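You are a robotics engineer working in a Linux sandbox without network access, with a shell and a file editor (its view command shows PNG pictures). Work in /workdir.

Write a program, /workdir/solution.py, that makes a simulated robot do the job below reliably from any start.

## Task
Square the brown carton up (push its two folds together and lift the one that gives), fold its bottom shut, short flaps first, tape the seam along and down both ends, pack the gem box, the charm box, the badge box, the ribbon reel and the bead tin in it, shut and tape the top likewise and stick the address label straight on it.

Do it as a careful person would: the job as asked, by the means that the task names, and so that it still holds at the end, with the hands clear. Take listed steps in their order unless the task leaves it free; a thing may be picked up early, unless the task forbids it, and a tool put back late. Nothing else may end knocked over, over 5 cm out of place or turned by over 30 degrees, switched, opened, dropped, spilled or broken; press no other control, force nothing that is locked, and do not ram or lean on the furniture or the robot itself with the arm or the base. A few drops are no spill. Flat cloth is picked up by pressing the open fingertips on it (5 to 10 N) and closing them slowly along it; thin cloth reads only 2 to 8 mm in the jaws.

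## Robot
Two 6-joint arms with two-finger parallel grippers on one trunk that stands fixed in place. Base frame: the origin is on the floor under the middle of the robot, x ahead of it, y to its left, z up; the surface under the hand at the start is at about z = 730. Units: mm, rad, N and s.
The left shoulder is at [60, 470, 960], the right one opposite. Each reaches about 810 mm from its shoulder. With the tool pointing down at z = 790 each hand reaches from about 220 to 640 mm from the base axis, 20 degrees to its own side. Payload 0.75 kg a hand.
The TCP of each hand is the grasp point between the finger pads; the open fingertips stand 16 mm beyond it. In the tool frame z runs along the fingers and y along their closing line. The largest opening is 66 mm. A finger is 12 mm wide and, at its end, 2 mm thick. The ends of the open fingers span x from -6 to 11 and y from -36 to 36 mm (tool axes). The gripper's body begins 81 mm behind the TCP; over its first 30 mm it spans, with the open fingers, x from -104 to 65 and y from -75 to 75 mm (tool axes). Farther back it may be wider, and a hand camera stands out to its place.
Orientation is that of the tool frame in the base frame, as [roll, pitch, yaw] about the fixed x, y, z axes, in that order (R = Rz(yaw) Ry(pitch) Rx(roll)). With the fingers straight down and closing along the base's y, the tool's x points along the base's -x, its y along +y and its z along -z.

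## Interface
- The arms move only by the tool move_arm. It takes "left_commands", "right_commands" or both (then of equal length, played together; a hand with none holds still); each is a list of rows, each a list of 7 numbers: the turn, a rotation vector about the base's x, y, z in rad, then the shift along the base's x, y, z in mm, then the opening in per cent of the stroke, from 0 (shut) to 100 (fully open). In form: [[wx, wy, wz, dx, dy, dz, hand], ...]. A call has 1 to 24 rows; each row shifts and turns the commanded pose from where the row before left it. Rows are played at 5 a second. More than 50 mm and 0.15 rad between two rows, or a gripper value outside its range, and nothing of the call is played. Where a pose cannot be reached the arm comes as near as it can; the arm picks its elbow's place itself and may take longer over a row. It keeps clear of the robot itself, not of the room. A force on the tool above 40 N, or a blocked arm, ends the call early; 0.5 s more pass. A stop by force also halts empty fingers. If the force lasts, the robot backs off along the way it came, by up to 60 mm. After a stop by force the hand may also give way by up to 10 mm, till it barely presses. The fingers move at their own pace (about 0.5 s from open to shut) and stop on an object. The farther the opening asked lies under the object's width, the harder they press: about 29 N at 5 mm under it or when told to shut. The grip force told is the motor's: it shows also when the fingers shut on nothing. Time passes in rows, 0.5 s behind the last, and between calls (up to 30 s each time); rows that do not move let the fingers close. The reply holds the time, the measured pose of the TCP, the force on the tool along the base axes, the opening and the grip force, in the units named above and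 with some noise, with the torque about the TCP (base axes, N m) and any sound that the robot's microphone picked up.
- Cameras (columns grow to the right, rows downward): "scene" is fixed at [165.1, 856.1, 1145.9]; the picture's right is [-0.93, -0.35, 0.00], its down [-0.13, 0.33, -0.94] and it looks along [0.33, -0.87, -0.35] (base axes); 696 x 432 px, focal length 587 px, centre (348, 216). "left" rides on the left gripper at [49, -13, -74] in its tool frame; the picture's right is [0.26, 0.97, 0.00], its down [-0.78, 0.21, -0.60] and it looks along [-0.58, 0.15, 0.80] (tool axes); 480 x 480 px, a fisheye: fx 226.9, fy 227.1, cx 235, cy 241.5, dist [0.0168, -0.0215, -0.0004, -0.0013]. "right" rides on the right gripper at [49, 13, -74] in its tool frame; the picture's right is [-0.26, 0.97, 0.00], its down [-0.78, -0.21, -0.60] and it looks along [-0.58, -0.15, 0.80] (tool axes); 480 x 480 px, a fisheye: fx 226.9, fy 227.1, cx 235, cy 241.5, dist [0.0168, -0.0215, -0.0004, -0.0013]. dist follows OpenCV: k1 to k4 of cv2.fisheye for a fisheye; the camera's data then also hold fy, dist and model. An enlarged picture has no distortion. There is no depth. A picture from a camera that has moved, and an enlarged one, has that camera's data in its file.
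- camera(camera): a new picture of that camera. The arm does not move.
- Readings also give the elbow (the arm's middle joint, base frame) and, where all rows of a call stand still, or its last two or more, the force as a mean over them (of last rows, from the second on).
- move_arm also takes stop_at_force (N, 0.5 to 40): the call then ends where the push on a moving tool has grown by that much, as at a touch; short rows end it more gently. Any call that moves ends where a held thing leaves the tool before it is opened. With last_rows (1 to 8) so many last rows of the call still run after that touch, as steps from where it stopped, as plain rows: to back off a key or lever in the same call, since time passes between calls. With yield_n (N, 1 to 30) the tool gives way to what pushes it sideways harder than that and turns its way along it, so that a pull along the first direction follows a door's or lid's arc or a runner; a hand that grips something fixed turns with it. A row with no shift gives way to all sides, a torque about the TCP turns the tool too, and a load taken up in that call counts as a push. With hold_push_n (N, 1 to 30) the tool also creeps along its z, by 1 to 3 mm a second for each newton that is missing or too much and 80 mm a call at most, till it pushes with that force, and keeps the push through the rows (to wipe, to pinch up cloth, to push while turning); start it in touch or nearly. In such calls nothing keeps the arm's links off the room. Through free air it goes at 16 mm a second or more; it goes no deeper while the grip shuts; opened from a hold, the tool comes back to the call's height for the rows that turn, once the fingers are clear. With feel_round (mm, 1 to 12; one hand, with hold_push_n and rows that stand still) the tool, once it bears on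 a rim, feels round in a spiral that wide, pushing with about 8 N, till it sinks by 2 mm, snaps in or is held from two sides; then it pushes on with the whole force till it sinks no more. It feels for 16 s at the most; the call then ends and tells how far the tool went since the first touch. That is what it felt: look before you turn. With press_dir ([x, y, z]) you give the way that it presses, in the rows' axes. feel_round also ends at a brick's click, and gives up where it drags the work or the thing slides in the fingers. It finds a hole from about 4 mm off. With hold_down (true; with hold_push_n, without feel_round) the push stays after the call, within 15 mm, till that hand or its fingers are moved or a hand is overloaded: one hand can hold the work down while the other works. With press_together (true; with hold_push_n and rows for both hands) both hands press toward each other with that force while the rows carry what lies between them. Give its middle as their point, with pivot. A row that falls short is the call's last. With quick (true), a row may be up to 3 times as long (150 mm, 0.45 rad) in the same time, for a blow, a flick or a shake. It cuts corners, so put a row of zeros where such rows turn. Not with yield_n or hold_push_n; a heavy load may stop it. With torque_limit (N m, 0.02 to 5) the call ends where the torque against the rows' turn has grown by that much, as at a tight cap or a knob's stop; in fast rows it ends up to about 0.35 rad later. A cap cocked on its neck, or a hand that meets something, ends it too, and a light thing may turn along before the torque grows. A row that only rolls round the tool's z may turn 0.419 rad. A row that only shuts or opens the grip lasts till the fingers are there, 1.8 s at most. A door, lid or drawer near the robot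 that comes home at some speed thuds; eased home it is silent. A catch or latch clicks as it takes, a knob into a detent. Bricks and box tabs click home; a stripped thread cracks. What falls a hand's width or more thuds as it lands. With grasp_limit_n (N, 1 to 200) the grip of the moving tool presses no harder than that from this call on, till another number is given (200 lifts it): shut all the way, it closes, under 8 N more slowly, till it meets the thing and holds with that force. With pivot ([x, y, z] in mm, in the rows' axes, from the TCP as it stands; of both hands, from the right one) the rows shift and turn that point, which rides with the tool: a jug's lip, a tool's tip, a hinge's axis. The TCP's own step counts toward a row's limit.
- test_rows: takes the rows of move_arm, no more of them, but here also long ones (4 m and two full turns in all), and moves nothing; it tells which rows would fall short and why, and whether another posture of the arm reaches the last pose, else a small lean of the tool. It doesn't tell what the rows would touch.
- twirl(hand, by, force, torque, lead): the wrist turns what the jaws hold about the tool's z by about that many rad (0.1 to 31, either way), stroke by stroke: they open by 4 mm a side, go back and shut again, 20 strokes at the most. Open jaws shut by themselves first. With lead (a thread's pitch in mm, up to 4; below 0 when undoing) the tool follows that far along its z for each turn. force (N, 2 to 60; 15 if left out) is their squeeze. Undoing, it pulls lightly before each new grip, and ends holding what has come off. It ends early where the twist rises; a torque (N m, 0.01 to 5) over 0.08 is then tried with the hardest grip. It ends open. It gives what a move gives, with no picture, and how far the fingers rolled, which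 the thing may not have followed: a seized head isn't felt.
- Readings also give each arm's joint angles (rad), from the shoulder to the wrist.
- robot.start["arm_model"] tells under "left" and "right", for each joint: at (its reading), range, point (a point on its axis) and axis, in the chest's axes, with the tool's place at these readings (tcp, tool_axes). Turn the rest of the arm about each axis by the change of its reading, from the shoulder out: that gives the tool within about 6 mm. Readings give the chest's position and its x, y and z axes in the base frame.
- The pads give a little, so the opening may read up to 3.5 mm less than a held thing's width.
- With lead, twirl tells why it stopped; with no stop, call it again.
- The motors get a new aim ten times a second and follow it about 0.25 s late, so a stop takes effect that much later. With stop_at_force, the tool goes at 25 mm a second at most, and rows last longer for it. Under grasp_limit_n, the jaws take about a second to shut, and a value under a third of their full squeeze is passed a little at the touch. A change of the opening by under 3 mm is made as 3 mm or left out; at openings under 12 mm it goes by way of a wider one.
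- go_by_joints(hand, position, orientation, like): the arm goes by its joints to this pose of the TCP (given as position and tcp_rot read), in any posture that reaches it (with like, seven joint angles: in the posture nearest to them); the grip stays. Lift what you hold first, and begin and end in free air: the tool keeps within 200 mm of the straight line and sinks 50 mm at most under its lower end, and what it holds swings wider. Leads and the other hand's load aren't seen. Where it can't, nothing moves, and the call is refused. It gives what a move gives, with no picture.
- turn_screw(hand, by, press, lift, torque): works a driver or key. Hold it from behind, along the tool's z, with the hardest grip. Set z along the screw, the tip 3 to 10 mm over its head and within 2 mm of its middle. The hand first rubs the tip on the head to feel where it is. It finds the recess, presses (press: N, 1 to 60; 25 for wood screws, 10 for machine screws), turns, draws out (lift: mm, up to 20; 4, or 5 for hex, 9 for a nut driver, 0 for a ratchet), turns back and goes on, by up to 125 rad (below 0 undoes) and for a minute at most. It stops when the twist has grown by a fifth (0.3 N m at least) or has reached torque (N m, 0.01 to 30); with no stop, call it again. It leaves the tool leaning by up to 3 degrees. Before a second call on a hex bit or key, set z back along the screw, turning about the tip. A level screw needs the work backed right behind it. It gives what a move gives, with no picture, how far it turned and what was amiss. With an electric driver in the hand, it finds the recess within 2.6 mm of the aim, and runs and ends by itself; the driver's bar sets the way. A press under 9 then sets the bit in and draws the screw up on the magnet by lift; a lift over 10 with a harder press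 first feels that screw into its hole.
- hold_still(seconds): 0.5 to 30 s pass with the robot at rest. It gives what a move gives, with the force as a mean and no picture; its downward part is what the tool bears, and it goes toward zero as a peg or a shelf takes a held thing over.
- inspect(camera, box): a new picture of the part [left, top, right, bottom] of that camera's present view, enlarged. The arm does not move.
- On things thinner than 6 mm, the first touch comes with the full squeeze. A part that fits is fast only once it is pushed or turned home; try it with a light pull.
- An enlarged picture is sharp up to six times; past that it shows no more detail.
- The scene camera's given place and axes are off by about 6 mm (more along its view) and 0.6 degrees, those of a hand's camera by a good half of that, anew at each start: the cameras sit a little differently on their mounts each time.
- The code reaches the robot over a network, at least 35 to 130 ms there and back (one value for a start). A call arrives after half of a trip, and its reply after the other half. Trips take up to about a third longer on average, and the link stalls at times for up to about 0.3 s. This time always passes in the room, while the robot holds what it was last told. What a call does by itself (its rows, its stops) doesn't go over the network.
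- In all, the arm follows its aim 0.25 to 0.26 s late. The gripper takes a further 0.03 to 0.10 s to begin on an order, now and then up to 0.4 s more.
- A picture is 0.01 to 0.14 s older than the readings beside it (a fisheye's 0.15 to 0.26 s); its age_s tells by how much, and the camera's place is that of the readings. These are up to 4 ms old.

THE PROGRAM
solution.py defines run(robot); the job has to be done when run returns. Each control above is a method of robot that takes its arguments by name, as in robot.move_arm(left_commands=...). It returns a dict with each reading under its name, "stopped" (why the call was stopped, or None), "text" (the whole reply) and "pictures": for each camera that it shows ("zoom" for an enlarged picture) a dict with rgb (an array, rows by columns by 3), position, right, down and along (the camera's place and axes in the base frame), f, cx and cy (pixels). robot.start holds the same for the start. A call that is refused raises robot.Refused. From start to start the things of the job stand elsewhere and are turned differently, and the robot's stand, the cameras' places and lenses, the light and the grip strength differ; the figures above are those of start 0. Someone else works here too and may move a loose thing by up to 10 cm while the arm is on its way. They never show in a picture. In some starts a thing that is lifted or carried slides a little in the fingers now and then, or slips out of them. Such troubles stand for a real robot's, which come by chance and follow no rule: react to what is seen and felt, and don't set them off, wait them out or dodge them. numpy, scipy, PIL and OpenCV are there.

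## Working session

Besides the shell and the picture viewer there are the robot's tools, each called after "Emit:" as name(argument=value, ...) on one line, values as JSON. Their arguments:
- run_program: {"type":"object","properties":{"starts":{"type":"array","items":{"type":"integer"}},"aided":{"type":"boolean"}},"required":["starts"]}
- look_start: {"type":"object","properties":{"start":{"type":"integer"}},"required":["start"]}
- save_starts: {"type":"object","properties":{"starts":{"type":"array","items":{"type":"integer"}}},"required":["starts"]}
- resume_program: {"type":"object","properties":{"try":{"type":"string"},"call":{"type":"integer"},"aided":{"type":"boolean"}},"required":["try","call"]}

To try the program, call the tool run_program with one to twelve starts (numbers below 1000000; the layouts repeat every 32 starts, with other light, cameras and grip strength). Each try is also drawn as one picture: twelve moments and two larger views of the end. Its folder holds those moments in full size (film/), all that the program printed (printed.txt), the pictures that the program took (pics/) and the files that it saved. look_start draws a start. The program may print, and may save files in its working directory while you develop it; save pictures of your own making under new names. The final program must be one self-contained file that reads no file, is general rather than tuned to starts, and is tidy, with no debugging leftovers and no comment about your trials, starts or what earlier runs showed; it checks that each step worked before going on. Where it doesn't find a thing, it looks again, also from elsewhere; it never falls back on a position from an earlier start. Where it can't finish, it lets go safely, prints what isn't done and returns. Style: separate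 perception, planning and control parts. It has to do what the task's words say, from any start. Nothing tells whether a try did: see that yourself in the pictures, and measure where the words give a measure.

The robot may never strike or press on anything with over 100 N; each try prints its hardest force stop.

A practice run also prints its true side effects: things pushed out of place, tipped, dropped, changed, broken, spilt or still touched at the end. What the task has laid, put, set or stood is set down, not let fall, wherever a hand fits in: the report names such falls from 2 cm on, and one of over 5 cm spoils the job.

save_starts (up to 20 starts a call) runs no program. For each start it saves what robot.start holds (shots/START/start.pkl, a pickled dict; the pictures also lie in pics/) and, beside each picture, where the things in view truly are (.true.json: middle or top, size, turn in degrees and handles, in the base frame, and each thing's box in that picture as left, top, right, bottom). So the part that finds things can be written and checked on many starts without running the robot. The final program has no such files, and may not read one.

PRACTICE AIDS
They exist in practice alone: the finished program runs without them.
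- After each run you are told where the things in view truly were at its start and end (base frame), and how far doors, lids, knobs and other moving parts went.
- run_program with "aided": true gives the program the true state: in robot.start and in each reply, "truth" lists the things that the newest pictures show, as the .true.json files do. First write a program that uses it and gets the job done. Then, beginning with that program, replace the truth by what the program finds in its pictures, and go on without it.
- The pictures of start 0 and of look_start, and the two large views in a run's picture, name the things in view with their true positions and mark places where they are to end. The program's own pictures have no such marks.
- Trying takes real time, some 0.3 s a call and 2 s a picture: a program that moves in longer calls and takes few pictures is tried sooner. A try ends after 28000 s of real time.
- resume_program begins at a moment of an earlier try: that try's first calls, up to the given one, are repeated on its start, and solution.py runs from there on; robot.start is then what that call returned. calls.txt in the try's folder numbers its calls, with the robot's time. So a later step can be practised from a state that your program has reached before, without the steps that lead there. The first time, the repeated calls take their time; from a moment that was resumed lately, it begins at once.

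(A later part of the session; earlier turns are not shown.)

```bash
cd /workdir; wc -l src/*.py; cat dev/mk2.sh; ls dev; ls runs | tail -20
```

```text
   204 src/a_kin.py
   307 src/b_shapes.py
   125 src/c_cam.py
   111 src/d_cal.py
   227 src/e_see.py
   111 src/g_route.py
   346 src/h_plan.py
   228 src/k_ctl.py
   189 src/m_crew.py
   442 src/n_job.py
  2290 total
#!/bin/bash
# mk2.sh STOPSTEP [extra files]
cd /workdir/dev; stop=$1; shift; (cat /workdir/src/[a-y]_*.py harness.py "$@"; echo "_STOP = '$stop'") > /workdir/solution.py; python3 -m py_compile /workdir/solution.py
act0.py
act1.py
act2.py
cam.py
ctl0.py
d1.py
d2.py
d3.py
d4.py
d5.py
d6.py
e1.py
e10.py
e11.py
e12.py
e13.py
e14.py
e15.py
e16.py
e17.py
e18.py
e19.py
e2.py
e20.py
e21.py
e22.py
e23.py
e24.py
e25.py
e26.py
e27.py
e28.py
e29.py
e3.py
e30.py
e31.py
e32.py
e33.py
e34.py
e35.py
e36.py
e37.py
e38.py
e4.py
e5.py
e6.py
e7.py
e8.py
e9.py
e_cal.py
ed.py
flip0.py
gun0.py
harness.py
kin.py
known.json
lay.py
lg.py
log.py
mk.sh
mk2.sh
p1.py
p2.py
pv.py
q1.py
q2.py
q3.py
q4.py
q5.py
sfm.py
t1.py
t10.py
t11.py
t12.py
t13.py
t14.py
t15.py
t2.py
t3.py
t4.py
t5.py
t6.py
t7.py
t8.py
t9.py
t_kin.py
u2.py
util.py
vs.py
x1.py
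x2.py
x3.py
072_start3
073_start1
074_start1
075_start1
076_start1
077_start1
078_start1
079_start1
080_start1
081_start1
082_start1
083_start1
084_start1
085_start1
086_start1
087_start1
088_start0
088_start2
088_start20
088_start3
```

```bash
cd /workdir; cat src/n_job.py
```

```text
# ---------------------------------------------------------------- the job
def both(make):
    return {side: make(side) for side in SIDE}


def along(K, *force):
    return K[:3, :3] @ force


def persist(crew, step, *args, sides=tuple(SIDE)):
    """Do a step; where it goes wrong, back off and begin it anew."""
    for tries_left in range(3, -1, -1):
        try:
            return step(crew, *args)
        except (Stuck, crew.robot.Refused) as trouble:
            print('%s; backing off' % trouble)
            note('     at', _trace(trouble))
            crew.back_off(sides)
            if not tries_left:
                raise


def drag_flat(crew, spot):
    """Slide the flat carton under the fingertips of both hands."""
    carton = crew.world.carton
    C = carton.T
    for side in SIDE:
        crew.fly(side, drag_pose(C, side, 60), drag_pose(C, side, 0), drag_pose(spot, side, 0))
    carton.expect(np.r_[spot[:2, 3], yaw_of(spot), carton.x[3:]])
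    crew.move(**both(lambda s: drag_pose(C, s, 15)), grip=both(lambda s: 0))
    crew.move(**both(lambda s: drag_pose(C, s, -4)), step=6)
    crew.move(**both(lambda s: drag_pose(spot, s, -4)), step=12, turn=0.05)
    crew.move(**both(lambda s: drag_pose(spot, s, 60)))


def pin_ledge(crew, C):
    """Feel outward from the upper layer till the left fingertips press on the lower one; tells their pose."""
    out, level = -2.0, crew.touch('left', ledge_pose(C @ shift(6, 0, 0), 4)) + 4 - 2 * BOARD
    for _ in range(8):
        T = ledge_pose(C @ shift(-out, 0, 0), level)
        if crew.touch('left', T) < 3:
            crew.move([above(T, -1)] * 3, push={'left': (0, 0, -19)})
        height = crew.height('left', T)
        log('   ledge', level, out, height, apply(inv(C) @ crew.arm['left'].at, TIP))
        if -1.8 < height < 2:
            return T
        out += 2.0 if height > 0 else -1.3
    raise Stuck('the lower layer was not felt')


def open_folds(crew):
    """Pin the lower layer, push the far fold toward the near one and lead it up and over till the creases give."""
    carton = crew.world.carton
    C, wall = carton.T, min(carton.wall, 58)
    crew.fly('right', above(fold_pose(C, wall, 22), 70), *(fold_pose(C, a) for a in (wall, 90, 132)))
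    crew.fly('left', drawn_back(ledge_pose(C, 12), 60), ledge_pose(C, 0))
    crew.move(drawn_back(ledge_pose(C, 12), 15), above(fold_pose(C, wall, 22), 20), grip={'left': 0, 'right': 40})
    crew.move(right=fold_pose(C, wall, 22), step=8)
    crew.settle('right')
    pin = pin_ledge(crew, C)
    carton.expect(*(np.r_[carton.x[:4], a, OPEN, 0] for a in (87, 70, 50, 25)))
    arc = lambda a, b, step: [fold_pose(C, w) for w in np.linspace(a, b, 2 + int(abs(b - a) / step))]
    crew.move(right=fold_pose(C, wall), step=4)
    crew.move(right=arc(wall, 132, 4))
    crew.move(right=arc(132, 58, 7) + arc(58, 132, 7), step=15)
    crew.wait(5)
    crew.move(right=arc(132, 58, 7), step=15)
    crew.move(above(pin, 8), fold_pose(C, 58, 10))
    crew.move(drawn_back(ledge_pose(C, 15), 40), above(fold_pose(C, 58, 60), 60))


def square_carton(crew):
    for attempt in range(6):
        carton = crew.find_carton()
        if carton.wall > 82 - 2 * attempt:
            return
        spot = squaring_spot(crew.world) if carton.wall < 10 and attempt != 3 else None
        if spot is None:
            open_folds(crew)
        else:
            drag_flat(crew, spot)
    raise Stuck('the carton does not stay square')


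def carry_carton(crew, K, rise, lift):
    """Take the carton by a flap and stand it with its middle at K."""
    carton = crew.world.carton
    (side, path), least = carrying(crew.world, K, lift)
    log('carry', side, least)
    crew.rest(other(side))
    crew.fly(side, *path)
    crew.move(**{side: path[0]}, grip={side: 40})
    crew.move(**{side: path[1]}, step=15)
    crew.settle(side, within=2)
    crew.fingers(**{side: 0})
    if not 1 < crew.arm[side].width < 8:
        raise Stuck('the flap was missed')
    carton.expect(carton.standing(K, rise))
    crew.move(**{side: path[2:-2]}, step=15, turn=0.08)
    crew.move(**{side: above(path[-2], -2)}, step=6)
    crew.fingers(**{side: 40})
    crew.move(**{side: path[-1]}, step=15)


def stand_at_best(crew, spots, margins, rise, lift):
    """Bring the carton to a spot that suits the next step, unless it stands at one."""
    carton = crew.find_carton()
    if carton.rise and min(margins(carton.K)) >= 8:
        return
    best, wanted = choose(spots, margins, 20)
    note('spot', np.round([*best[:2, 3], yaw_of(best), *margins(best)]).astype(int))
    for _ in range(3):
        if carton.rise and min(margins(carton.K)) >= min(wanted - 8, 8):
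            return
        carry_carton(crew, best, rise, lift)
        crew.find_carton()
    if not carton.rise:
        raise Stuck('the carton does not stay up')


def stand_for_shutting(crew, rise):
    world = crew.world
    y, lift = (-60, 15) if rise == ON_FLAPS else (-45, 2)
    stand_at_best(crew, standing_spots(world, rise, 425, y, 144), lambda K: shutting_margins(world, K, rise), rise, lift)


def fold_short_flaps(crew):
    """Lay both short flaps over and pinch them far in, so that they spring back no further than level."""
    carton = crew.world.carton
    K = carton.K
    paths = both(lambda s: short_flap_path(K, s))
    for side in SIDE:
        crew.fly(side, *paths[side], end_pose(K, side, 15, -30), end_pose(K, side, 15, 100))
    carton.expect(carton.bent(85, 0, 0))
    crew.move(**both(lambda s: paths[s][:2]), grip=both(lambda s: STROKE))
    crew.move(**both(lambda s: paths[s][2:7]), step=8, push=both(lambda s: along(K, -2.5 * SIDE[s], 0, -2.5)))
    crew.move(**both(lambda s: paths[s][7:] + [end_pose(K, s, 12, -30)]), step=8, push=both(lambda s: (0, 0, -2)))
    for _ in range(3):
        with contextlib.suppress(Slipped):
            crew.fingers(**both(lambda s: carton.pinch))
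            break
    crew.wait(0.5)
    widths = [crew.arm[s].width for s in SIDE]
    note('   pinch', widths); _tr()
    crew.fingers(left=STROKE, right=STROKE)
    crew.move(**both(lambda s: end_pose(K, s, 15, 100)))
    if max(widths) > 40:
        raise Stuck('a short flap does not go in')


def fold_long_flaps(crew):
    """Fold the long flaps one after the other; the left hand is left holding both down."""
    carton = crew.find_carton()
    K = carton.K
    anvil = anvil_path(K) if carton.bends[3] < 25 else anvil_path(K)[:1] * 3
    crew.fly('left', *anvil, far_flap_pose(K, 0, 25), hold_pose(K, 0))
    crew.fly('right', near_flap_pose(K, 0, 25, 60), near_flap_pose(K, 0, 15), near_flap_pose(K, 90, x=-25))
    carton.expect(carton.bent(90, 90, 90), carton.bent(85, 0, 50), carton.bent(85, 50, 50))
    crew.move(anvil[0], near_flap_pose(K, 0, 25, 60), grip={'left': 45, 'right': STROKE})
    crew.move(anvil[1:], [near_flap_pose(K, 0, 15), near_flap_pose(K, 0)])
    stages = [np.linspace(a, b, 5)[1:] for a, b in ((0, 20), (20, 45), (45, 70), (70, 90))]
    lags = []
    for bends in stages:
        b = bends[-1]
        crew.move([anvil[-1]] * 4, [near_flap_pose(K, bend) for bend in bends], step=8,
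                  push={'left': along(K, 0, 6 * cs(b), 0), 'right': along(K, 0, -6 * cs(b), -6 * sn(b))})
        lags.append(np.round(crew.arm['right'].lag @ K[:3, :3]).astype(int)[1:])
    pin = near_flap_pose(K, 90, up=-1)
    crew.move(right=pin, push={'right': (0, 0, -14)})
    note('   near', *lags, crew.arm['right'].lag @ K[:3, :3])
    if np.linalg.norm(crew.arm['right'].lag) > 10:
        carton.pinch -= 4
        raise Stuck('a long flap catches on the short ones')
    crew.move([left_on_top(K, 150, -65, 50), left_on_top(K, 150, -110, 55)])
    crew.move(far_flap_pose(K, 0, 25), grip={'left': 0})
    for bends in stages:
        b = bends[-1]
        crew.move([far_flap_pose(K, bend) for bend in bends], [pin] * 4, step=8,
                  push={'left': along(K, 0, 5 * cs(b), -5 * sn(b)), 'right': along(K, 0, -3 * cs(b), -14)})
    crew.move(far_flap_pose(K, 90, up=-1), push={'left': (0, 0, -16)})
    crew.move(right=near_flap_pose(K, 90, up=3), push={'right': (0, 0, -4)})
    crew.move(right=near_flap_pose(K, 90, up=3, x=-25), push={'right': (0, 0, -4)}, step=10)
    crew.move(right=near_flap_pose(K, 90, up=-1, x=-25), push={'right': (0, 0, -14)})
    crew.move(far_flap_pose(K, 90, up=10), push={'left': (0, 0, -3)})
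    crew.move(hold_pose(K, 10), grip={'left': 50}, push={'left': (0, 0, -3)}, step=5)
    crew.move(hold_pose(K, -1), push={'left': (0, 0, -12)}, step=5)
    log('hold', crew.arm['left'].lag)
    crew.move(right=near_flap_pose(K, 90, up=12, x=-25), step=5)
    crew.move(right=near_flap_pose(K, 90, 40, 100, x=-25))


def take_gun(crew):
    world, arm = crew.world, crew.arm['right']
    gun = world.gun
    crew.find(gun, ('right', 260, 65))
    G = gun.T @ Gun.MIDDLE
    path = gun_path(G, world.solids(gun))[0]
    crew.fly('right', *path)
    crew.move(right=path[1:3], grip={'right': STROKE}, step=15)
    if crew.update(gun, crew.look('right')) > 8:
        raise Stuck('the tape gun was moved')
    crew.move(right=path[3], step=15)
    crew.settle('right')
    crew.fingers(right=0)
    log('gun width', arm.width)
    gun.home = path[-1] if gun.home is None else gun.home
    if not 12 < arm.width < 26:
        raise Stuck('the handle was missed')
    crew.hold('right', gun, GUN_HELD, gun.home, 5.0)
    crew.move(right=above(path[-1], 200), step=15)


def tape_seam(crew):
    """Run the gun up the far end, along the seam and down the near end, while the left hand holds the carton."""
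    world, carton = crew.world, crew.world.carton
    crew.update(carton, *(crew.look_at('right', carton.centre, 300, 45, turn) for turn in (-30, 30)))
    if carton.bends[2:].min() < 75:
        raise Stuck('a long flap has come up')
    persist(crew, take_gun, sides=('right',))
    K = carton.K
    held = GUN_HELD
    P = lambda s, z, lean: roller_pose(K, held, s, z, lean)
    crew.fly('right', P(-155, 45, 20), P(-126, -50, 0), P(-126, 12, 0), P(0, 12, 22), P(126, 12, 55), P(126, -50, 55))
    held = crew.in_hand('right', world.gun, held)
    note('   gun', world.gun.match.share, apply(held, Gun.ROLLER) - apply(GUN_HELD, Gun.ROLLER))
    roll = lambda path, *force, step=5: crew.move(right=[P(*p) for p in path], push={'right': along(K, *force)}, step=step)
    hold = crew.arm['left'].goal
    crew.move(hold, push={'left': (0, 0, -17)})
    roll([(-150, -20, 5), (-140, -50, 0)], 0, 0, 0, step=15)
    crew.settle('right')
    roll([(-124, -48, 0)], 7.5, 0, -1)
    log('far', apply(inv(K) @ crew.arm['right'].at @ held, Gun.ROLLER))
    roll([(-124, 0, 0)], 7.5, 0, -1)
    roll([(-113.5 - 12 * cs(a), 12 * sn(a), a / 9) for a in range(15, 91, 15)], 0, 0, -9, step=4)
    roll([(-50, 12, 15)], 0, 0, -9)
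    crew.move(hold)
    crew.move([above(hold, 30), left_on_top(K, 150, -110, 65)], step=15, grip={'left': 0})
    roll([(60, 12, 30), (100, 12, 35)], 0, 0, -9)
    log('top', apply(inv(K) @ crew.arm['right'].at @ held, Gun.ROLLER))
    crew.fly('left', side_hold_pose(K @ shift(0, -20, 0), 50), side_hold_pose(K, 0))
    crew.move(side_hold_pose(K, 15), step=15)
    crew.move(side_hold_pose(K, -1), push={'left': (0, 0, -15)}, step=5)
    roll([(112, 12, 42), (122, 10, 48), (128, 2, 52), (128, -10, 55)], 0, 0, -3, step=4)
    roll([(124, -10, 55)], -8, 0, 0, step=2)
    roll([(124, -48, 55)], -8, 0, 0)
    log('near', apply(inv(K) @ crew.arm['right'].at @ held, Gun.ROLLER))
    roll([(124, -15, 55), (124, -48, 55)], -8, 0, 0)
    roll([(135, -48, 50)], 0, 0, 0)
    roll([(150, -20, 45), (150, 70, 30)], 0, 0, 0, step=10)
    crew.move(side_hold_pose(K, -1))
    crew.move([side_hold_pose(K, 30), drawn_back(side_hold_pose(K, 50), 60)], step=15)
    crew.rest('left')
    crew.put_back('right')
    world.gun.home = None


def taped(crew):
    """Look whether tape lies all along the seam and down both ends."""
    carton, views = crew.find_carton(), []
    K = carton.K
    for rise, more in ((40, 0), (55, 25)):
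        for side in SIDE:
            end = apply(K, (SIDE[side] * LONG, 0, 20))
            turn = wrap(heading(SIDE[side] * K[:3, 0]) - heading(shoulder(side) - end))
            views.append(crew.look_at(side, end, 230, rise, np.clip(turn, -70 - more, 70 + more)))
        shown = tape_shown(views, K, 30 if carton.rise == ON_BOTTOM else 50)
        note('   tape', ' '.join('%.0f' % (10 * min(s, 9.9)) for s in shown))
        if np.isfinite(shown).all() and shown.min() > 1.18:
            break
    return shown.min() > 1.18


def shut_carton(crew, rise):
    """Fold the upper flaps, short ones first, and tape them."""
    if crew.find_carton().bends[2:].max() < 25:
        stand_for_shutting(crew, rise)
        fold_short_flaps(crew)
    for _ in range(3):
        fold_long_flaps(crew)
        tape_seam(crew)
        if taped(crew):
            return
    print('Not done well: the tape does not show all along the seam and down both ends')


def turn_over(crew):
    world, carton = crew.world, crew.find_carton()
    if carton.rise == ON_BOTTOM:
        return
    end, least = choose(turning_ends(carton.K), lambda end: turning_margins(world, carton.K, carton.wall, end), 15)
    note('turn', np.round(end), least)
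    middles, hands, ends, _ = turning_over(carton.K, carton.wall, *end)
    squeeze = lambda K: both(lambda s: along(K @ CLAMP, -8 * SIDE[s], 0, 0))
    for side in SIDE:
        crew.fly(side, above(ends[side][0], 90), ends[side][0], *hands[side])
    carton.expect(carton.standing(middles[-1] @ pose(rx(180)), ON_BOTTOM))
    crew.move(**both(lambda s: ends[s][0]), grip=both(lambda s: STROKE))
    crew.move(**both(lambda s: blend(hands[s][0], ends[s][0], 0.25)))
    crew.move(**both(lambda s: hands[s][0]), step=5)
    crew.move(**both(lambda s: [hands[s][0]] * 3), push=squeeze(middles[0]))
    crew.move(**both(lambda s: above(hands[s][0], 20)), push=squeeze(middles[0]), step=5)
    for k in range(1, len(middles), 3):
        crew.move(**both(lambda s: [above(T, 20) for T in hands[s][k:k + 3]]), push=squeeze(middles[k + 2]), step=15, turn=0.08)
    crew.move(**both(lambda s: above(hands[s][-1], -2)), push=squeeze(middles[-1]), step=5)
    crew.move(**both(lambda s: [above(hands[s][-1], -2)] * 3))
    crew.move(**both(lambda s: above(ends[s][1], 10)), step=10)
    crew.move(**both(lambda s: above(drawn_back(ends[s][1], 15), 120)))
    if crew.find_carton().rise != ON_BOTTOM:
        raise Stuck('the carton has not turned over')


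def take_item(crew, item):
    """Pick an item up with the left hand; tells how it sits there."""
    world, arm = crew.world, crew.arm['left']
    crew.find(item, ('left', 200, 70))
    way = picking(world, item)[0]
    crew.fly('left', *way)
    crew.move(way[:2], grip={'left': STROKE}, step=15)
    if crew.update(item, crew.look('left')) > 12:
        raise Stuck('the %s was moved' % item.name)
    way, held, least = picking(world, item)
    if gap(way[1], arm.goal)[1] > 0.5:
        raise Stuck('the %s was turned' % item.name)
    crew.move(way[1], step=15)
    crew.settle('left')
    crew.move(way[2], step=8)
    crew.fingers(left=0)
    log('pick', item.name, least, arm.width, arm.lag)
    if abs(arm.width - item.width) > 6:
        raise Stuck('the %s was missed' % item.name)
    crew.hold('left', item, held, way[2])
    crew.move(above(way[2], 50), step=12)
    return held


def pack_item(crew, item):
    world, carton = crew.world, crew.world.carton
    if item in world.packed:
        return
    stand_at_best(crew, standing_spots(world, ON_BOTTOM, 420, 30, 135), lambda K: packing_margins(world, K), ON_BOTTOM, 10)
    packed = [s for other_item in world.packed for s in other_item.solids()]
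    crew.look_at('right', carton.centre, 380, 45, -10)
    held = take_item(crew, item)
    crew.fly('left', *lowering(carton, item, held, packed)[0])
    held = crew.in_hand('left', item, held)
    log('   held', item.match.x, item.match.share)
    if crew.update(carton, crew.look_at('right', carton.centre, 380, 45, -10)) > 25:
        raise Stuck('the carton was moved')
    way, least = lowering(carton, item, held, packed)
    crew.move(way[:3], step=15)
    crew.settle('left')
    crew.move(way[3:], step=8)
    crew.settle('left', within=1.5)
    crew.fingers(left=item.width + 8)
    crew.let_go('left', berth(carton.K, item))
    world.loose.remove(item)
    world.packed.append(item)
    crew.move([above(way[-1], 60), way[1], way[0]], step=15)
    note('   in', item.name[:5], round(least), sighted(item, [crew.look('left')], world, False), apply(inv(carton.K), item.T[:3, 3]) - BERTHS[item.name] - (0, 0, FLOOR))


def pack(crew):
    for item in crew.world.items:
        persist(crew, pack_item, item)
    crew.world.carton.sure = False


def take_label(crew):
    """Pinch the end of the label that stands out from the feeder, and peel it off."""
    world, label = crew.world, crew.world.label
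    crew.find(label, ('right', 220, 65, -30), ('right', 220, 50, 40))
    (yaw, tilt, label.half), least = labelling(world)
    note('label', yaw, tilt, label.half, least)
    L = label.T @ shift(label.hub)
    away = lambda x, z=0: dipped(L @ shift(-x, 0, z), tilt) @ label_grip(yaw)
    crew.fly('right', away(60, 60), away(35), away(0))
    crew.move(right=away(35), grip={'right': 30})
    crew.settle('right')
    crew.move(right=away(0), step=8)
    crew.settle('right')
    crew.fingers(right=0)
    crew.hold('right', label, inv(label_grip(yaw)), None)
    crew.move(right=away(5, 30), step=5)
    crew.move(right=away(5, 120), step=15)


def lay_label(crew):
    """Lay the label on the top, pin its free end and draw the fingers off the other; then press it down all along."""
    world, arm = crew.world, crew.arm['right']
    carton, label = world.carton, world.label
    lay = lambda back, up: dipped(label_place(carton.K, label.half) @ shift(-back, 0, up), 30) @ inv(arm.held)
    crew.fly('right', lay(0, 110), lay(0, 8), lay(60, 80))
    crew.move(right=lay(0, 75), step=10)
    views = [crew.look_at('left', apply(label_place(carton.K, label.half), (20, 0, 30)), 260, 50, turn) for turn in (-20, 20)]
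    held = label_in_hand(label, views, arm.at, arm.held)
    note('   label', label.match.x, label.match.share)
    if held is None:
        crew.let_go('right')
        raise Stuck('the label is not in the fingers')
    arm.held = held
    with contextlib.suppress(Stuck):
        crew.update(carton, *views)
    dab = dabbing(world, label_place(carton.K, label.half), lay(0, 8))
    crew.move(right=lay(0, 70), step=10)
    crew.fly('left', dab(42, 90), dab(42, 0), dab(-48, 0))
    crew.settle('right', within=0.7)
    crew.move(right=lay(0, 8), step=5)
    log('laid', arm.lag)
    crew.move(dab(42, 15), grip={'left': 0})
    crew.settle('left', within=3)
    crew.move(dab(42, -1), push={'left': (0, 0, -12)}, step=5)
    crew.fingers(right=26)
    crew.let_go('right')
    label.laid = True
    crew.move(right=lay(30, 20), step=4)
    crew.move(right=lay(60, 80))
    crew.rest('right')
    crew.move(dab(42, 0))
    crew.move([dab(x, up) for x in np.linspace(50, -50, 7) for up in (8, -5, -5, 8)], step=8)
    crew.move(dab(-50, 60))


def stick_label(crew):
    label, carton = crew.world.label, crew.find_carton()
    if not label.laid:
        if not crew.arm['right'].holds:
            take_label(crew)
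        lay_label(crew)
    carton.sure = False
    views = crew.find(carton, *CARTON_OUTLOOKS)
    seen = label_on_top(label, views, carton.K)
    note('   label on top', np.round(seen or 0, 1))
    if seen is None or abs(seen[2]) > 8:
        print('Not done well: the label does not lie straight on the top')


STEPS = (('looking the table over', Crew.survey), ('squaring the carton', square_carton),
         ('standing it bottom up', stand_for_shutting, ON_FLAPS), ('shutting and taping its bottom', shut_carton, ON_FLAPS),
         ('turning it over', turn_over), ('packing it', pack), ('shutting and taping its top', shut_carton, ON_BOTTOM),
         ('sticking the label on', stick_label))
```

```bash
cd /workdir; cat src/a_kin.py src/b_shapes.py
```

```text
import contextlib
import functools
import itertools
import math
import re

import cv2
import numpy as np
from scipy import ndimage
from scipy.optimize import least_squares
from scipy.spatial.transform import Rotation

# ---------------------------------------------------------------- geometry
TABLE = 730.0
UP = np.array([0.0, 0.0, 1.0])
SIDE = {'left': 1.0, 'right': -1.0}


def vec(*a):
    return np.array(a, float)


def unit(a):
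    a = np.asarray(a, float)
    return a / max(np.linalg.norm(a), 1e-12)


def rot(axis, deg):
    return Rotation.from_rotvec(unit(axis) * math.radians(deg)).as_matrix()


def sn(deg):
    return math.sin(math.radians(deg))


def cs(deg):
    return math.cos(math.radians(deg))


def rx(deg):
    return np.array([[1, 0, 0], [0, cs(deg), -sn(deg)], [0, sn(deg), cs(deg)]])


def ry(deg):
    return np.array([[cs(deg), 0, sn(deg)], [0, 1, 0], [-sn(deg), 0, cs(deg)]])


def rz(deg):
    return np.array([[cs(deg), -sn(deg), 0], [sn(deg), cs(deg), 0], [0, 0, 1]])


def rotvec(R):
    return Rotation.from_matrix(R).as_rotvec()


def pose(R=None, p=(0, 0, 0)):
    T = np.eye(4)
    if R is not None:
        T[:3, :3] = R
    T[:3, 3] = p
    return T


def shift(x, y=None, z=None):
    return pose(None, x if y is None else (x, y, z))


def inv(T):
    return pose(T[:3, :3].T, -T[:3, :3].T @ T[:3, 3])


def apply(T, pts):
    return np.asarray(pts, float) @ T[:3, :3].T + T[:3, 3]


def frame(z, y):
    """Tool axes with the fingers along z and the closing line as near y as may be."""
    z = unit(z)
    x = unit(np.cross(y, z))
    return np.column_stack([x, np.cross(z, x), z])


def tip_at(R, point, part=(1.5, 0, 16)):
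    """The tool pose with the axes R that has a part of the tool at a point."""
    return pose(R, np.asarray(point, float) - R @ np.asarray(part, float))


def blend(A, B, s):
    R = Rotation.from_rotvec(s * rotvec(B[:3, :3] @ A[:3, :3].T)).as_matrix() @ A[:3, :3]
    return pose(R, A[:3, 3] + s * (B[:3, 3] - A[:3, 3]))


def gap(A, B):
    """Distance in mm and angle in rad between two poses."""
    return np.linalg.norm(A[:3, 3] - B[:3, 3]), np.linalg.norm(rotvec(A[:3, :3] @ B[:3, :3].T))


def wrap(deg, period=360.0):
    return (deg + period / 2) % period - period / 2


def heading(v):
    return math.degrees(math.atan2(v[1], v[0]))


def gauss_newton(residuals, x, h):
    r = residuals(x)
    J = np.column_stack([(residuals(x + h * e) - r) / h for e in np.eye(len(x))])
    return x - np.linalg.lstsq(J, r, rcond=None)[0]


# ---------------------------------------------------------------- arm model
UPPER, FORE, HAND_LEN, BEND = 305.9, 300.0, 200.0, 0.1974
LOW = vec(-3.05, -1.81, 0.035, -3.05, -1.83, -3.05)
HIGH = vec(3.05, 1.22, 3.10, 3.05, 2.19, 3.05)


def shoulder(side):
    return vec(60.0, 470.0 * SIDE[side], 960.0)


def chain(side, q):
    """Tool pose, and the points and axes of the six joints."""
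    s = -SIDE[side]
    d = math.degrees
    R1 = rz(d(s * q[0]))
    R2 = R1 @ ry(d(q[1]))
    R3 = R2 @ ry(d(q[2]))
    R4 = R3 @ rz(d(s * q[3]))
    R5 = R4 @ ry(d(q[4]))
    R6 = R5 @ rz(d(s * q[5]))
    top = shoulder(side)
    elbow = top + R2 @ vec(math.sin(BEND), 0, math.cos(BEND)) * UPPER
    wrist = elbow + R3[:, 2] * FORE
    points = np.array([top, top, elbow, wrist, wrist, wrist])
    axes = np.array([s * UP, R1[:, 1], R1[:, 1], s * R3[:, 2], R4[:, 1], s * R5[:, 2]])
    return pose(R6, wrist + R6[:, 2] * HAND_LEN), points, axes


def postures(side, T):
    """The two sets of joint angles (elbow up, wrist either way) that give a tool pose."""
    s = -SIDE[side]
    w = T[:3, 3] - T[:3, 2] * HAND_LEN - shoulder(side)
    reach = np.linalg.norm(w)
    if not 120 < reach < UPPER + FORE - 0.5:
        return []
    inner = math.acos((UPPER ** 2 + reach ** 2 - FORE ** 2) / (2 * UPPER * reach))
    knee = math.pi - math.acos((UPPER ** 2 + FORE ** 2 - reach ** 2) / (2 * UPPER * FORE))
    turn = math.atan2(w[1], w[0])
    q1 = math.atan2(math.hypot(w[0], w[1]), w[2]) - inner - BEND
    q2 = knee + BEND
    M = (rz(math.degrees(turn)) @ ry(math.degrees(q1 + q2))).T @ T[:3, :3]
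    options = []
    for sign in (1, -1):
        a = math.atan2(sign * M[1, 2], sign * M[0, 2])
        c = math.atan2(sign * M[2, 1], -sign * M[2, 0])
        options.append(vec(s * turn, q1, q2, s * a, sign * math.acos(np.clip(M[2, 2], -1, 1)), s * c))
    return options


def joints_for(side, T, near):
    """The posture for a tool pose that lies nearest to `near`; None out of reach."""
    options = [near + np.angle(np.exp(1j * (q - near))) for q in postures(side, T)]
    return min(options, key=lambda q: np.abs(q - near).sum()) if options else None


def between(poses, step=35.0, turn=0.11):
    """The path through some poses in small steps, without the first pose."""
    out = []
    for A, B in zip(poses, poses[1:]):
        d, a = gap(A, B)
        n = max(1, math.ceil(max(d / step, a / turn)))
        out += [blend(A, B, (i + 1) / n) for i in range(n)]
    return out


def room(q):
    """How far in rad a posture is from the joints' ends and a straight wrist; 150 mm of spare reach count as a rad."""
    spare = 604 - (UPPER + FORE) * math.cos((q[2] - BEND) / 2)
    return min((q - LOW).min(), (HIGH - q).min(), spare / 150, abs(q[4]) - 0.1)


def follow(side, poses, q):
    """Postures along a path from the posture q on, and the least room on the way."""
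    out, least = [], room(q)
    for T in poses:
        nxt = joints_for(side, T, q)
        if nxt is None:
            return None, -9.0
        least = min(least, room(nxt), 1.0 - np.abs(nxt - q).max())
        q = nxt
        out.append(q)
    return out, least


def best_posture(side, poses, near=None):
    """The posture to begin a path in, and the least room on the way."""
    way = between(poses, 60.0, 0.2)
    found = [(follow(side, way, q)[1], q) for q in postures(side, poses[0])]
    if not found:
        return None, -9.0
    away = (lambda q: 0.0) if near is None else (lambda q: 0.01 * np.abs(q - near).sum())
    least, q = max(found, key=lambda f: min(f[0], 0.2) - away(f[1]))
    return q, least


# ---------------------------------------------------------------- shapes
class Solid:
    """A convex prism: an outline in the x-y plane of the pose T, between two heights."""

    def __init__(self, T, outline, low, high):
        self.T, self.outline, self.low, self.high = T, np.asarray(outline, float), low, high

    def moved(self, T):
        return Solid(T @ self.T, self.outline, self.low, self.high)

    def planes(self):
        side = np.roll(self.outline, -1, 0) - self.outline
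        n = np.column_stack([side[:, 1], -side[:, 0], np.zeros(len(side))])
        n /= np.linalg.norm(n, axis=1, keepdims=True)
        return np.vstack([n, UP, -UP]), np.r_[(n[:, :2] * self.outline).sum(1), self.high, -self.low]

    def edges(self, step):
        """Points along the edges, and the edges' directions, in the solid's own axes."""
        low, high = (np.column_stack([self.outline, np.full(len(self.outline), z)]) for z in (self.low, self.high))
        a, b = np.vstack([low, high, low]), np.vstack([np.roll(low, -1, 0), np.roll(high, -1, 0), high])
        length = np.linalg.norm(b - a, axis=1)
        count = np.where(length < 4.0, 0, np.ceil(length / step)).astype(int)
        k = np.repeat(np.arange(len(a)), count)
        t = (np.arange(len(k)) - (np.cumsum(count) - count)[k] + 0.5) / count[k]
        return a[k] + t[:, None] * (b - a)[k], (b - a)[k] / length[k, None]

    def points(self, step=20.0):
        """The corners, and points along the edges."""
        corners = [(x, y, z) for x, y in self.outline for z in (self.low, self.high)]
        return apply(self.T, np.vstack([corners, self.edges(step)[0]]))

    def distance(self, pts):
        """How far points lie outside (a little too small off the corners); below 0 inside."""
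        n, d = self.planes()
        return (apply(inv(self.T), pts) @ n.T - d).max(-1)

    def entry(self, eye, rays):
        """How far along each ray the solid is met; infinite where it is missed."""
        n, d = self.planes()
        speed = rays @ self.T[:3, :3] @ n.T
        t = (d - n @ apply(inv(self.T), eye)) / np.where(np.abs(speed) < 1e-9, 1e-9, speed)
        near, far = np.where(speed < -1e-9, t, 0).max(-1), np.where(speed >= -1e-9, t, np.inf).min(-1)
        return np.where(near < far, near, np.inf)


def block(x, y, z, T=np.eye(4)):
    (x0, x1), (y0, y1) = sorted(x), sorted(y)
    return Solid(T, [(x0, y0), (x1, y0), (x1, y1), (x0, y1)], min(z), max(z))


def drum(radius, z, T=np.eye(4)):
    a = np.linspace(0, 2 * math.pi, 25)[:-1]
    return Solid(T, 1.006 * radius * np.column_stack([np.cos(a), np.sin(a)]), min(z), max(z))


def points_of(solids, step=20.0):
    return np.vstack([s.points(step) for s in solids])


def bounds(solids, T):
    pts = apply(inv(T), points_of(solids))
    return block(*zip(pts.min(0), pts.max(0)), T)


def on_table(x, y, yaw, z=TABLE):
    return pose(rz(yaw), (x, y, z))


def yaw_of(T):
    return heading(T[:3, 0])


STROKE = 66.0
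TIP = vec(1.5, 0, 16)
HAND_BODY = points_of([block((-21, 17), (-76, 76), (-97, -73)), block((-116, -65), (-26, 26), (-137, -95)),
                       block((17, 63), (-28, 28), (-92, -70)), block((-40, 35), (-36, 36), (-215, -97))], 13)
ROBOT_BODY = block((-300, 195), (-700, 700), (0, 850))


def finger_points(opening):
    """Points on each of the two fingers, in the tool's axes."""
    cuts = ((16, (-4, 7), (0, 2)), (0, (-10, 10), (1, 9)), (-16, (-16, 14), (3, 16)), (-32, (-22, 20), (4, 23)),
            (-48, (-28, 26), (5, 26)), (-62, (-25, 22), (5, 30)))
    return [np.array([(x, s * (opening / 2 + y), z) for z, xs, ys in cuts for x in xs for y in ys]) for s in (1, -1)]


def hand_points(opening=STROKE):
    return np.vstack([*finger_points(opening), HAND_BODY])


BOARD = 3.5
LONG, SHORT = 110.0, 75.0
LONG_HINGE, SHORT_HINGE, LONG_FLAP, SHORT_FLAP = 46.0, 42.0, 75.0, 71.0
OPEN, SHUT = (0.0, 0.0, 0.0, 0.0), (90.0, 90.0, 90.0, 90.0)
TOP, ON_FLAPS, ON_BOTTOM, FLOOR = LONG_HINGE + BOARD, LONG_HINGE + LONG_FLAP, 47.0, -39.5


def carton_solids(K, wall, upper=OPEN, lower=OPEN):
    """Walls and flaps. K is the middle, with x along the seam and z out of an opening; `wall` is the angle between
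    the walls. The flaps' bends come in the order: end at +x, end at -x, side at +y, side at -y."""
    slant = vec(cs(wall), sn(wall), 0)
    sides = ((vec(LONG, 0, 0), wall - 180), (vec(-LONG, 0, 0), wall), (SHORT * slant, 0), (-SHORT * slant, 180))
    sizes = 2 * ((SHORT, SHORT_HINGE, SHORT_FLAP),) + 2 * ((LONG, LONG_HINGE, LONG_FLAP),)
    solids, face = [], (-BOARD / 2, BOARD / 2)
    for (middle, yaw), (half, hinge, length), *bends in zip(sides, sizes, upper, lower):
        P = K @ pose(rz(yaw), middle) @ shift(0, BOARD / 2, 0)
        solids.append(block((-half - 1, half + 1), face, (-hinge, hinge), P))
        for end, bend in zip((1, -1), bends):
            solids.append(block((2.5 - half, half - 2.5), face, (0, end * length), P @ pose(rx(end * bend), (0, 0, end * hinge))))
    return solids


def lying(C, wall):
    """The middle of the carton that lies with its front wall at C (x toward its top end)."""
    return C @ pose(np.column_stack([(0, -1, 0), UP, (-1, 0, 0)]), (0, -SHORT * cs(wall), BOARD + SHORT * sn(wall)))


class Thing:
    """Something that is known by its outline. Its first four figures x are its place, its yaw and the table's height;
    `parts` gives its solids by colour for any such figures. `doubts` are other figures that it may have by now."""
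    x, doubts, sure = None, (), False
    turns = np.arange(-45, 46, 7.5)
    hub, size, share = vec(0, 0, 0), 100, 0.45

    @property
    def T(self):
        return on_table(*self.x[:4])

    @property
    def centre(self):
        return self.centre_at(self.x)

    def centre_at(self, x):
        """The middle of its colour."""
        return apply(on_table(*x[:4]), self.hub)

    def variants(self):
        return [np.zeros(4) if self.x is None else self.x, *self.doubts]

    def spread(self, x):
        """How far each figure may be off."""
        return (10, 10, 10, 3)

    def put(self, T):
        self.x = np.r_[T[:2, 3], yaw_of(T), T[2, 3], self.x[4:]]

    def expect(self, x, *doubts):
        """Take it to have new figures, unless the next look shows the old ones or some others."""
        self.x, self.doubts, self.sure = x, [self.x, *doubts], False


class Item(Thing):
    """A thing to pack: a box (x along its length) or a drum with a coloured disc on top."""
    share = 0.55

    def __init__(self, name, colour, width, height, length=None, disc=None):
        self.name, self.colour, self.width, self.height = name, colour, width, height
        self.length, self.disc = length or width, disc
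        self.hub, self.size = vec(0, 0, height), width
        self.turns = [0.0] if disc else np.arange(0, 180, 15.0)

    def body(self, T):
        if self.disc:
            return drum(self.width / 2, (0, self.height), T)
        return block((-self.length / 2, self.length / 2), (-self.width / 2, self.width / 2), (0, self.height), T)

    def parts_at(self, T):
        return {self.colour: [drum(self.disc, (self.height - 0.2, self.height), T) if self.disc else self.body(T)]}

    def parts(self, x):
        return self.parts_at(on_table(*x))

    def own_solids(self):
        return [self.body(np.eye(4))]

    def solids(self):
        return [self.body(self.T)]


class Gun(Thing):
    """The tape gun. Its axes lie in its middle, with x toward its head and z along the axis of its roll."""
    name, colour, hub, share = 'tape gun', 'orange', vec(35.5, 9.5, 53), 0.6
    home = None
    MIDDLE, ROLL, ROLLER = shift(0, 0, 29), shift(35.5, 9.5, 0), vec(141.5, -50.5, 0)
    BODY = [drum(56, (-29, 29), ROLL), block((-154, 0), (-29, -6), (-15, 15)), block((70, 154), (-63, -5), (-29, 29))]

    def parts_at(self, G):
        return {'red': [drum(37.5, (23.8, 24), G @ self.ROLL), block((-153, -23), (-27, -8), (-12, 12), G)]}

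    def parts(self, x):
        return self.parts_at(on_table(*x) @ self.MIDDLE)

    def own_solids(self):
        return self.BODY

    def solids(self):
        return [s.moved(self.T @ self.MIDDLE) for s in self.BODY]


class Label(Thing):
    """The address label on its feeder, with x along its length. It is held at the place HELD of that axis."""
    name, colour, hub, size, share = 'address label', 'white', vec(0, 0, 75), 90, 0.55
    HALF, HELD = vec(57, 38), -40.0
    half, laid = 1, False

    def parts_at(self, L):
        return {'white': [block(*np.outer(self.HALF, (-1, 1)), (-0.2, 0), L)]}

    def parts(self, x):
        return self.parts_at(on_table(*x) @ shift(self.hub))

    def drooping(self, L, droop):
        """Its free part, bent down by so many degrees in all."""
        piece, T, solids = (self.HALF[0] - self.HELD) / 3, L @ shift(self.HELD, 0, 0), []
        for share in (0.5, 0.35, 0.15):
            T = T @ pose(ry(share * droop))
            solids.append(block((0, piece), self.HALF[1] * vec(-1, 1), (-0.2, 0), T))
            T = T @ shift(piece, 0, 0)
        return solids

    def own_solids(self):
        return self.drooping(np.eye(4), 20)

    def solids(self):
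        return [block((-33, 86), (-60, 60), (0, 75), self.T)]


class Carton(Thing):
    """Its further figures are the angle between its walls, the bends of the four flaps that are to be shut next, and
    the height of its middle when it stands. While it lies that height is 0, and its place is that of its front wall."""
    name, colour, size = 'carton', 'brown', 240
    pinch = 18.0

    @property
    def wall(self):
        return self.x[4]

    @property
    def bends(self):
        return self.x[5:9]

    @property
    def rise(self):
        return round(self.x[9])

    @property
    def K(self):
        return self.middle(self.x)

    def middle(self, x):
        C = on_table(*x[:4])
        return C @ shift(0, 0, round(x[9])) if round(x[9]) else lying(C, x[4])

    def centre_at(self, x):
        return self.middle(x)[:3, 3]

    def variants(self):
        return [vec(0, 0, 0, 0, 2, *OPEN, 0) if self.x is None else self.x, *self.doubts]

    def spread(self, x):
        return (20, 20, 10, 1, *(0.3 if x[4] < 5 else 6,) * 5, 0.01)

    def standing(self, K, rise):
        """Its figures with its middle at K and its upper flaps open."""
        return vec(*K[:2, 3], yaw_of(K), K[2, 3] - rise, 90, *OPEN, rise)

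    def bent(self, short, far, near):
        """Its figures with the upper flaps at other bends."""
        return np.r_[self.x[:5], short, short, near, far, self.x[9]]

    def parts(self, x):
        K, rise = self.middle(x), round(x[9])
        shade = [block((-106, 106), (-71, 71), (-rise, 1 - rise), K)] if rise else []
        return {'brown': carton_solids(K, x[4], x[5:9], SHUT if rise == ON_BOTTOM else OPEN) + shade}

    def solids(self):
        return [bounds(self.parts(self.x)['brown'], self.K)]


class World:
    """What is known of the table and the things on it."""

    def __init__(self):
        self.carton, self.gun, self.label = Carton(), Gun(), Label()
        self.items = [Item('gem box', 'purple', 50, 28, length=100), Item('charm box', 'pink', 50, 30, length=60),
                      Item('badge box', 'teal', 45, 25, length=75), Item('ribbon reel', 'red', 52, 28, disc=21),
                      Item('bead tin', 'yellow', 54, 26, disc=22.5)]
        self.loose = [self.carton, self.gun, self.label, *self.items]
        self.packed = []
        self.table, self.edge = TABLE + 80, 200.0
        self.board = block((0, 400), (-500, 500), (-100, 500), pose(ry(27), (600, 0, TABLE)))

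    @property
    def top(self):
        return block((self.edge, 1200), (-900, 900), (0, self.table))

    @property
    def aisle(self):
        """Where the floor shows in front of the table."""
        return block((-900, self.edge + 10), (-2000, 2000), (self.table - 1, self.table))

    def solids(self, *without):
        """All that stands on or by the table, but for some things."""
        things = [t for t in self.loose if t.x is not None and t not in without]
        return [ROBOT_BODY, self.board] + [s for t in things for s in t.solids()]
```

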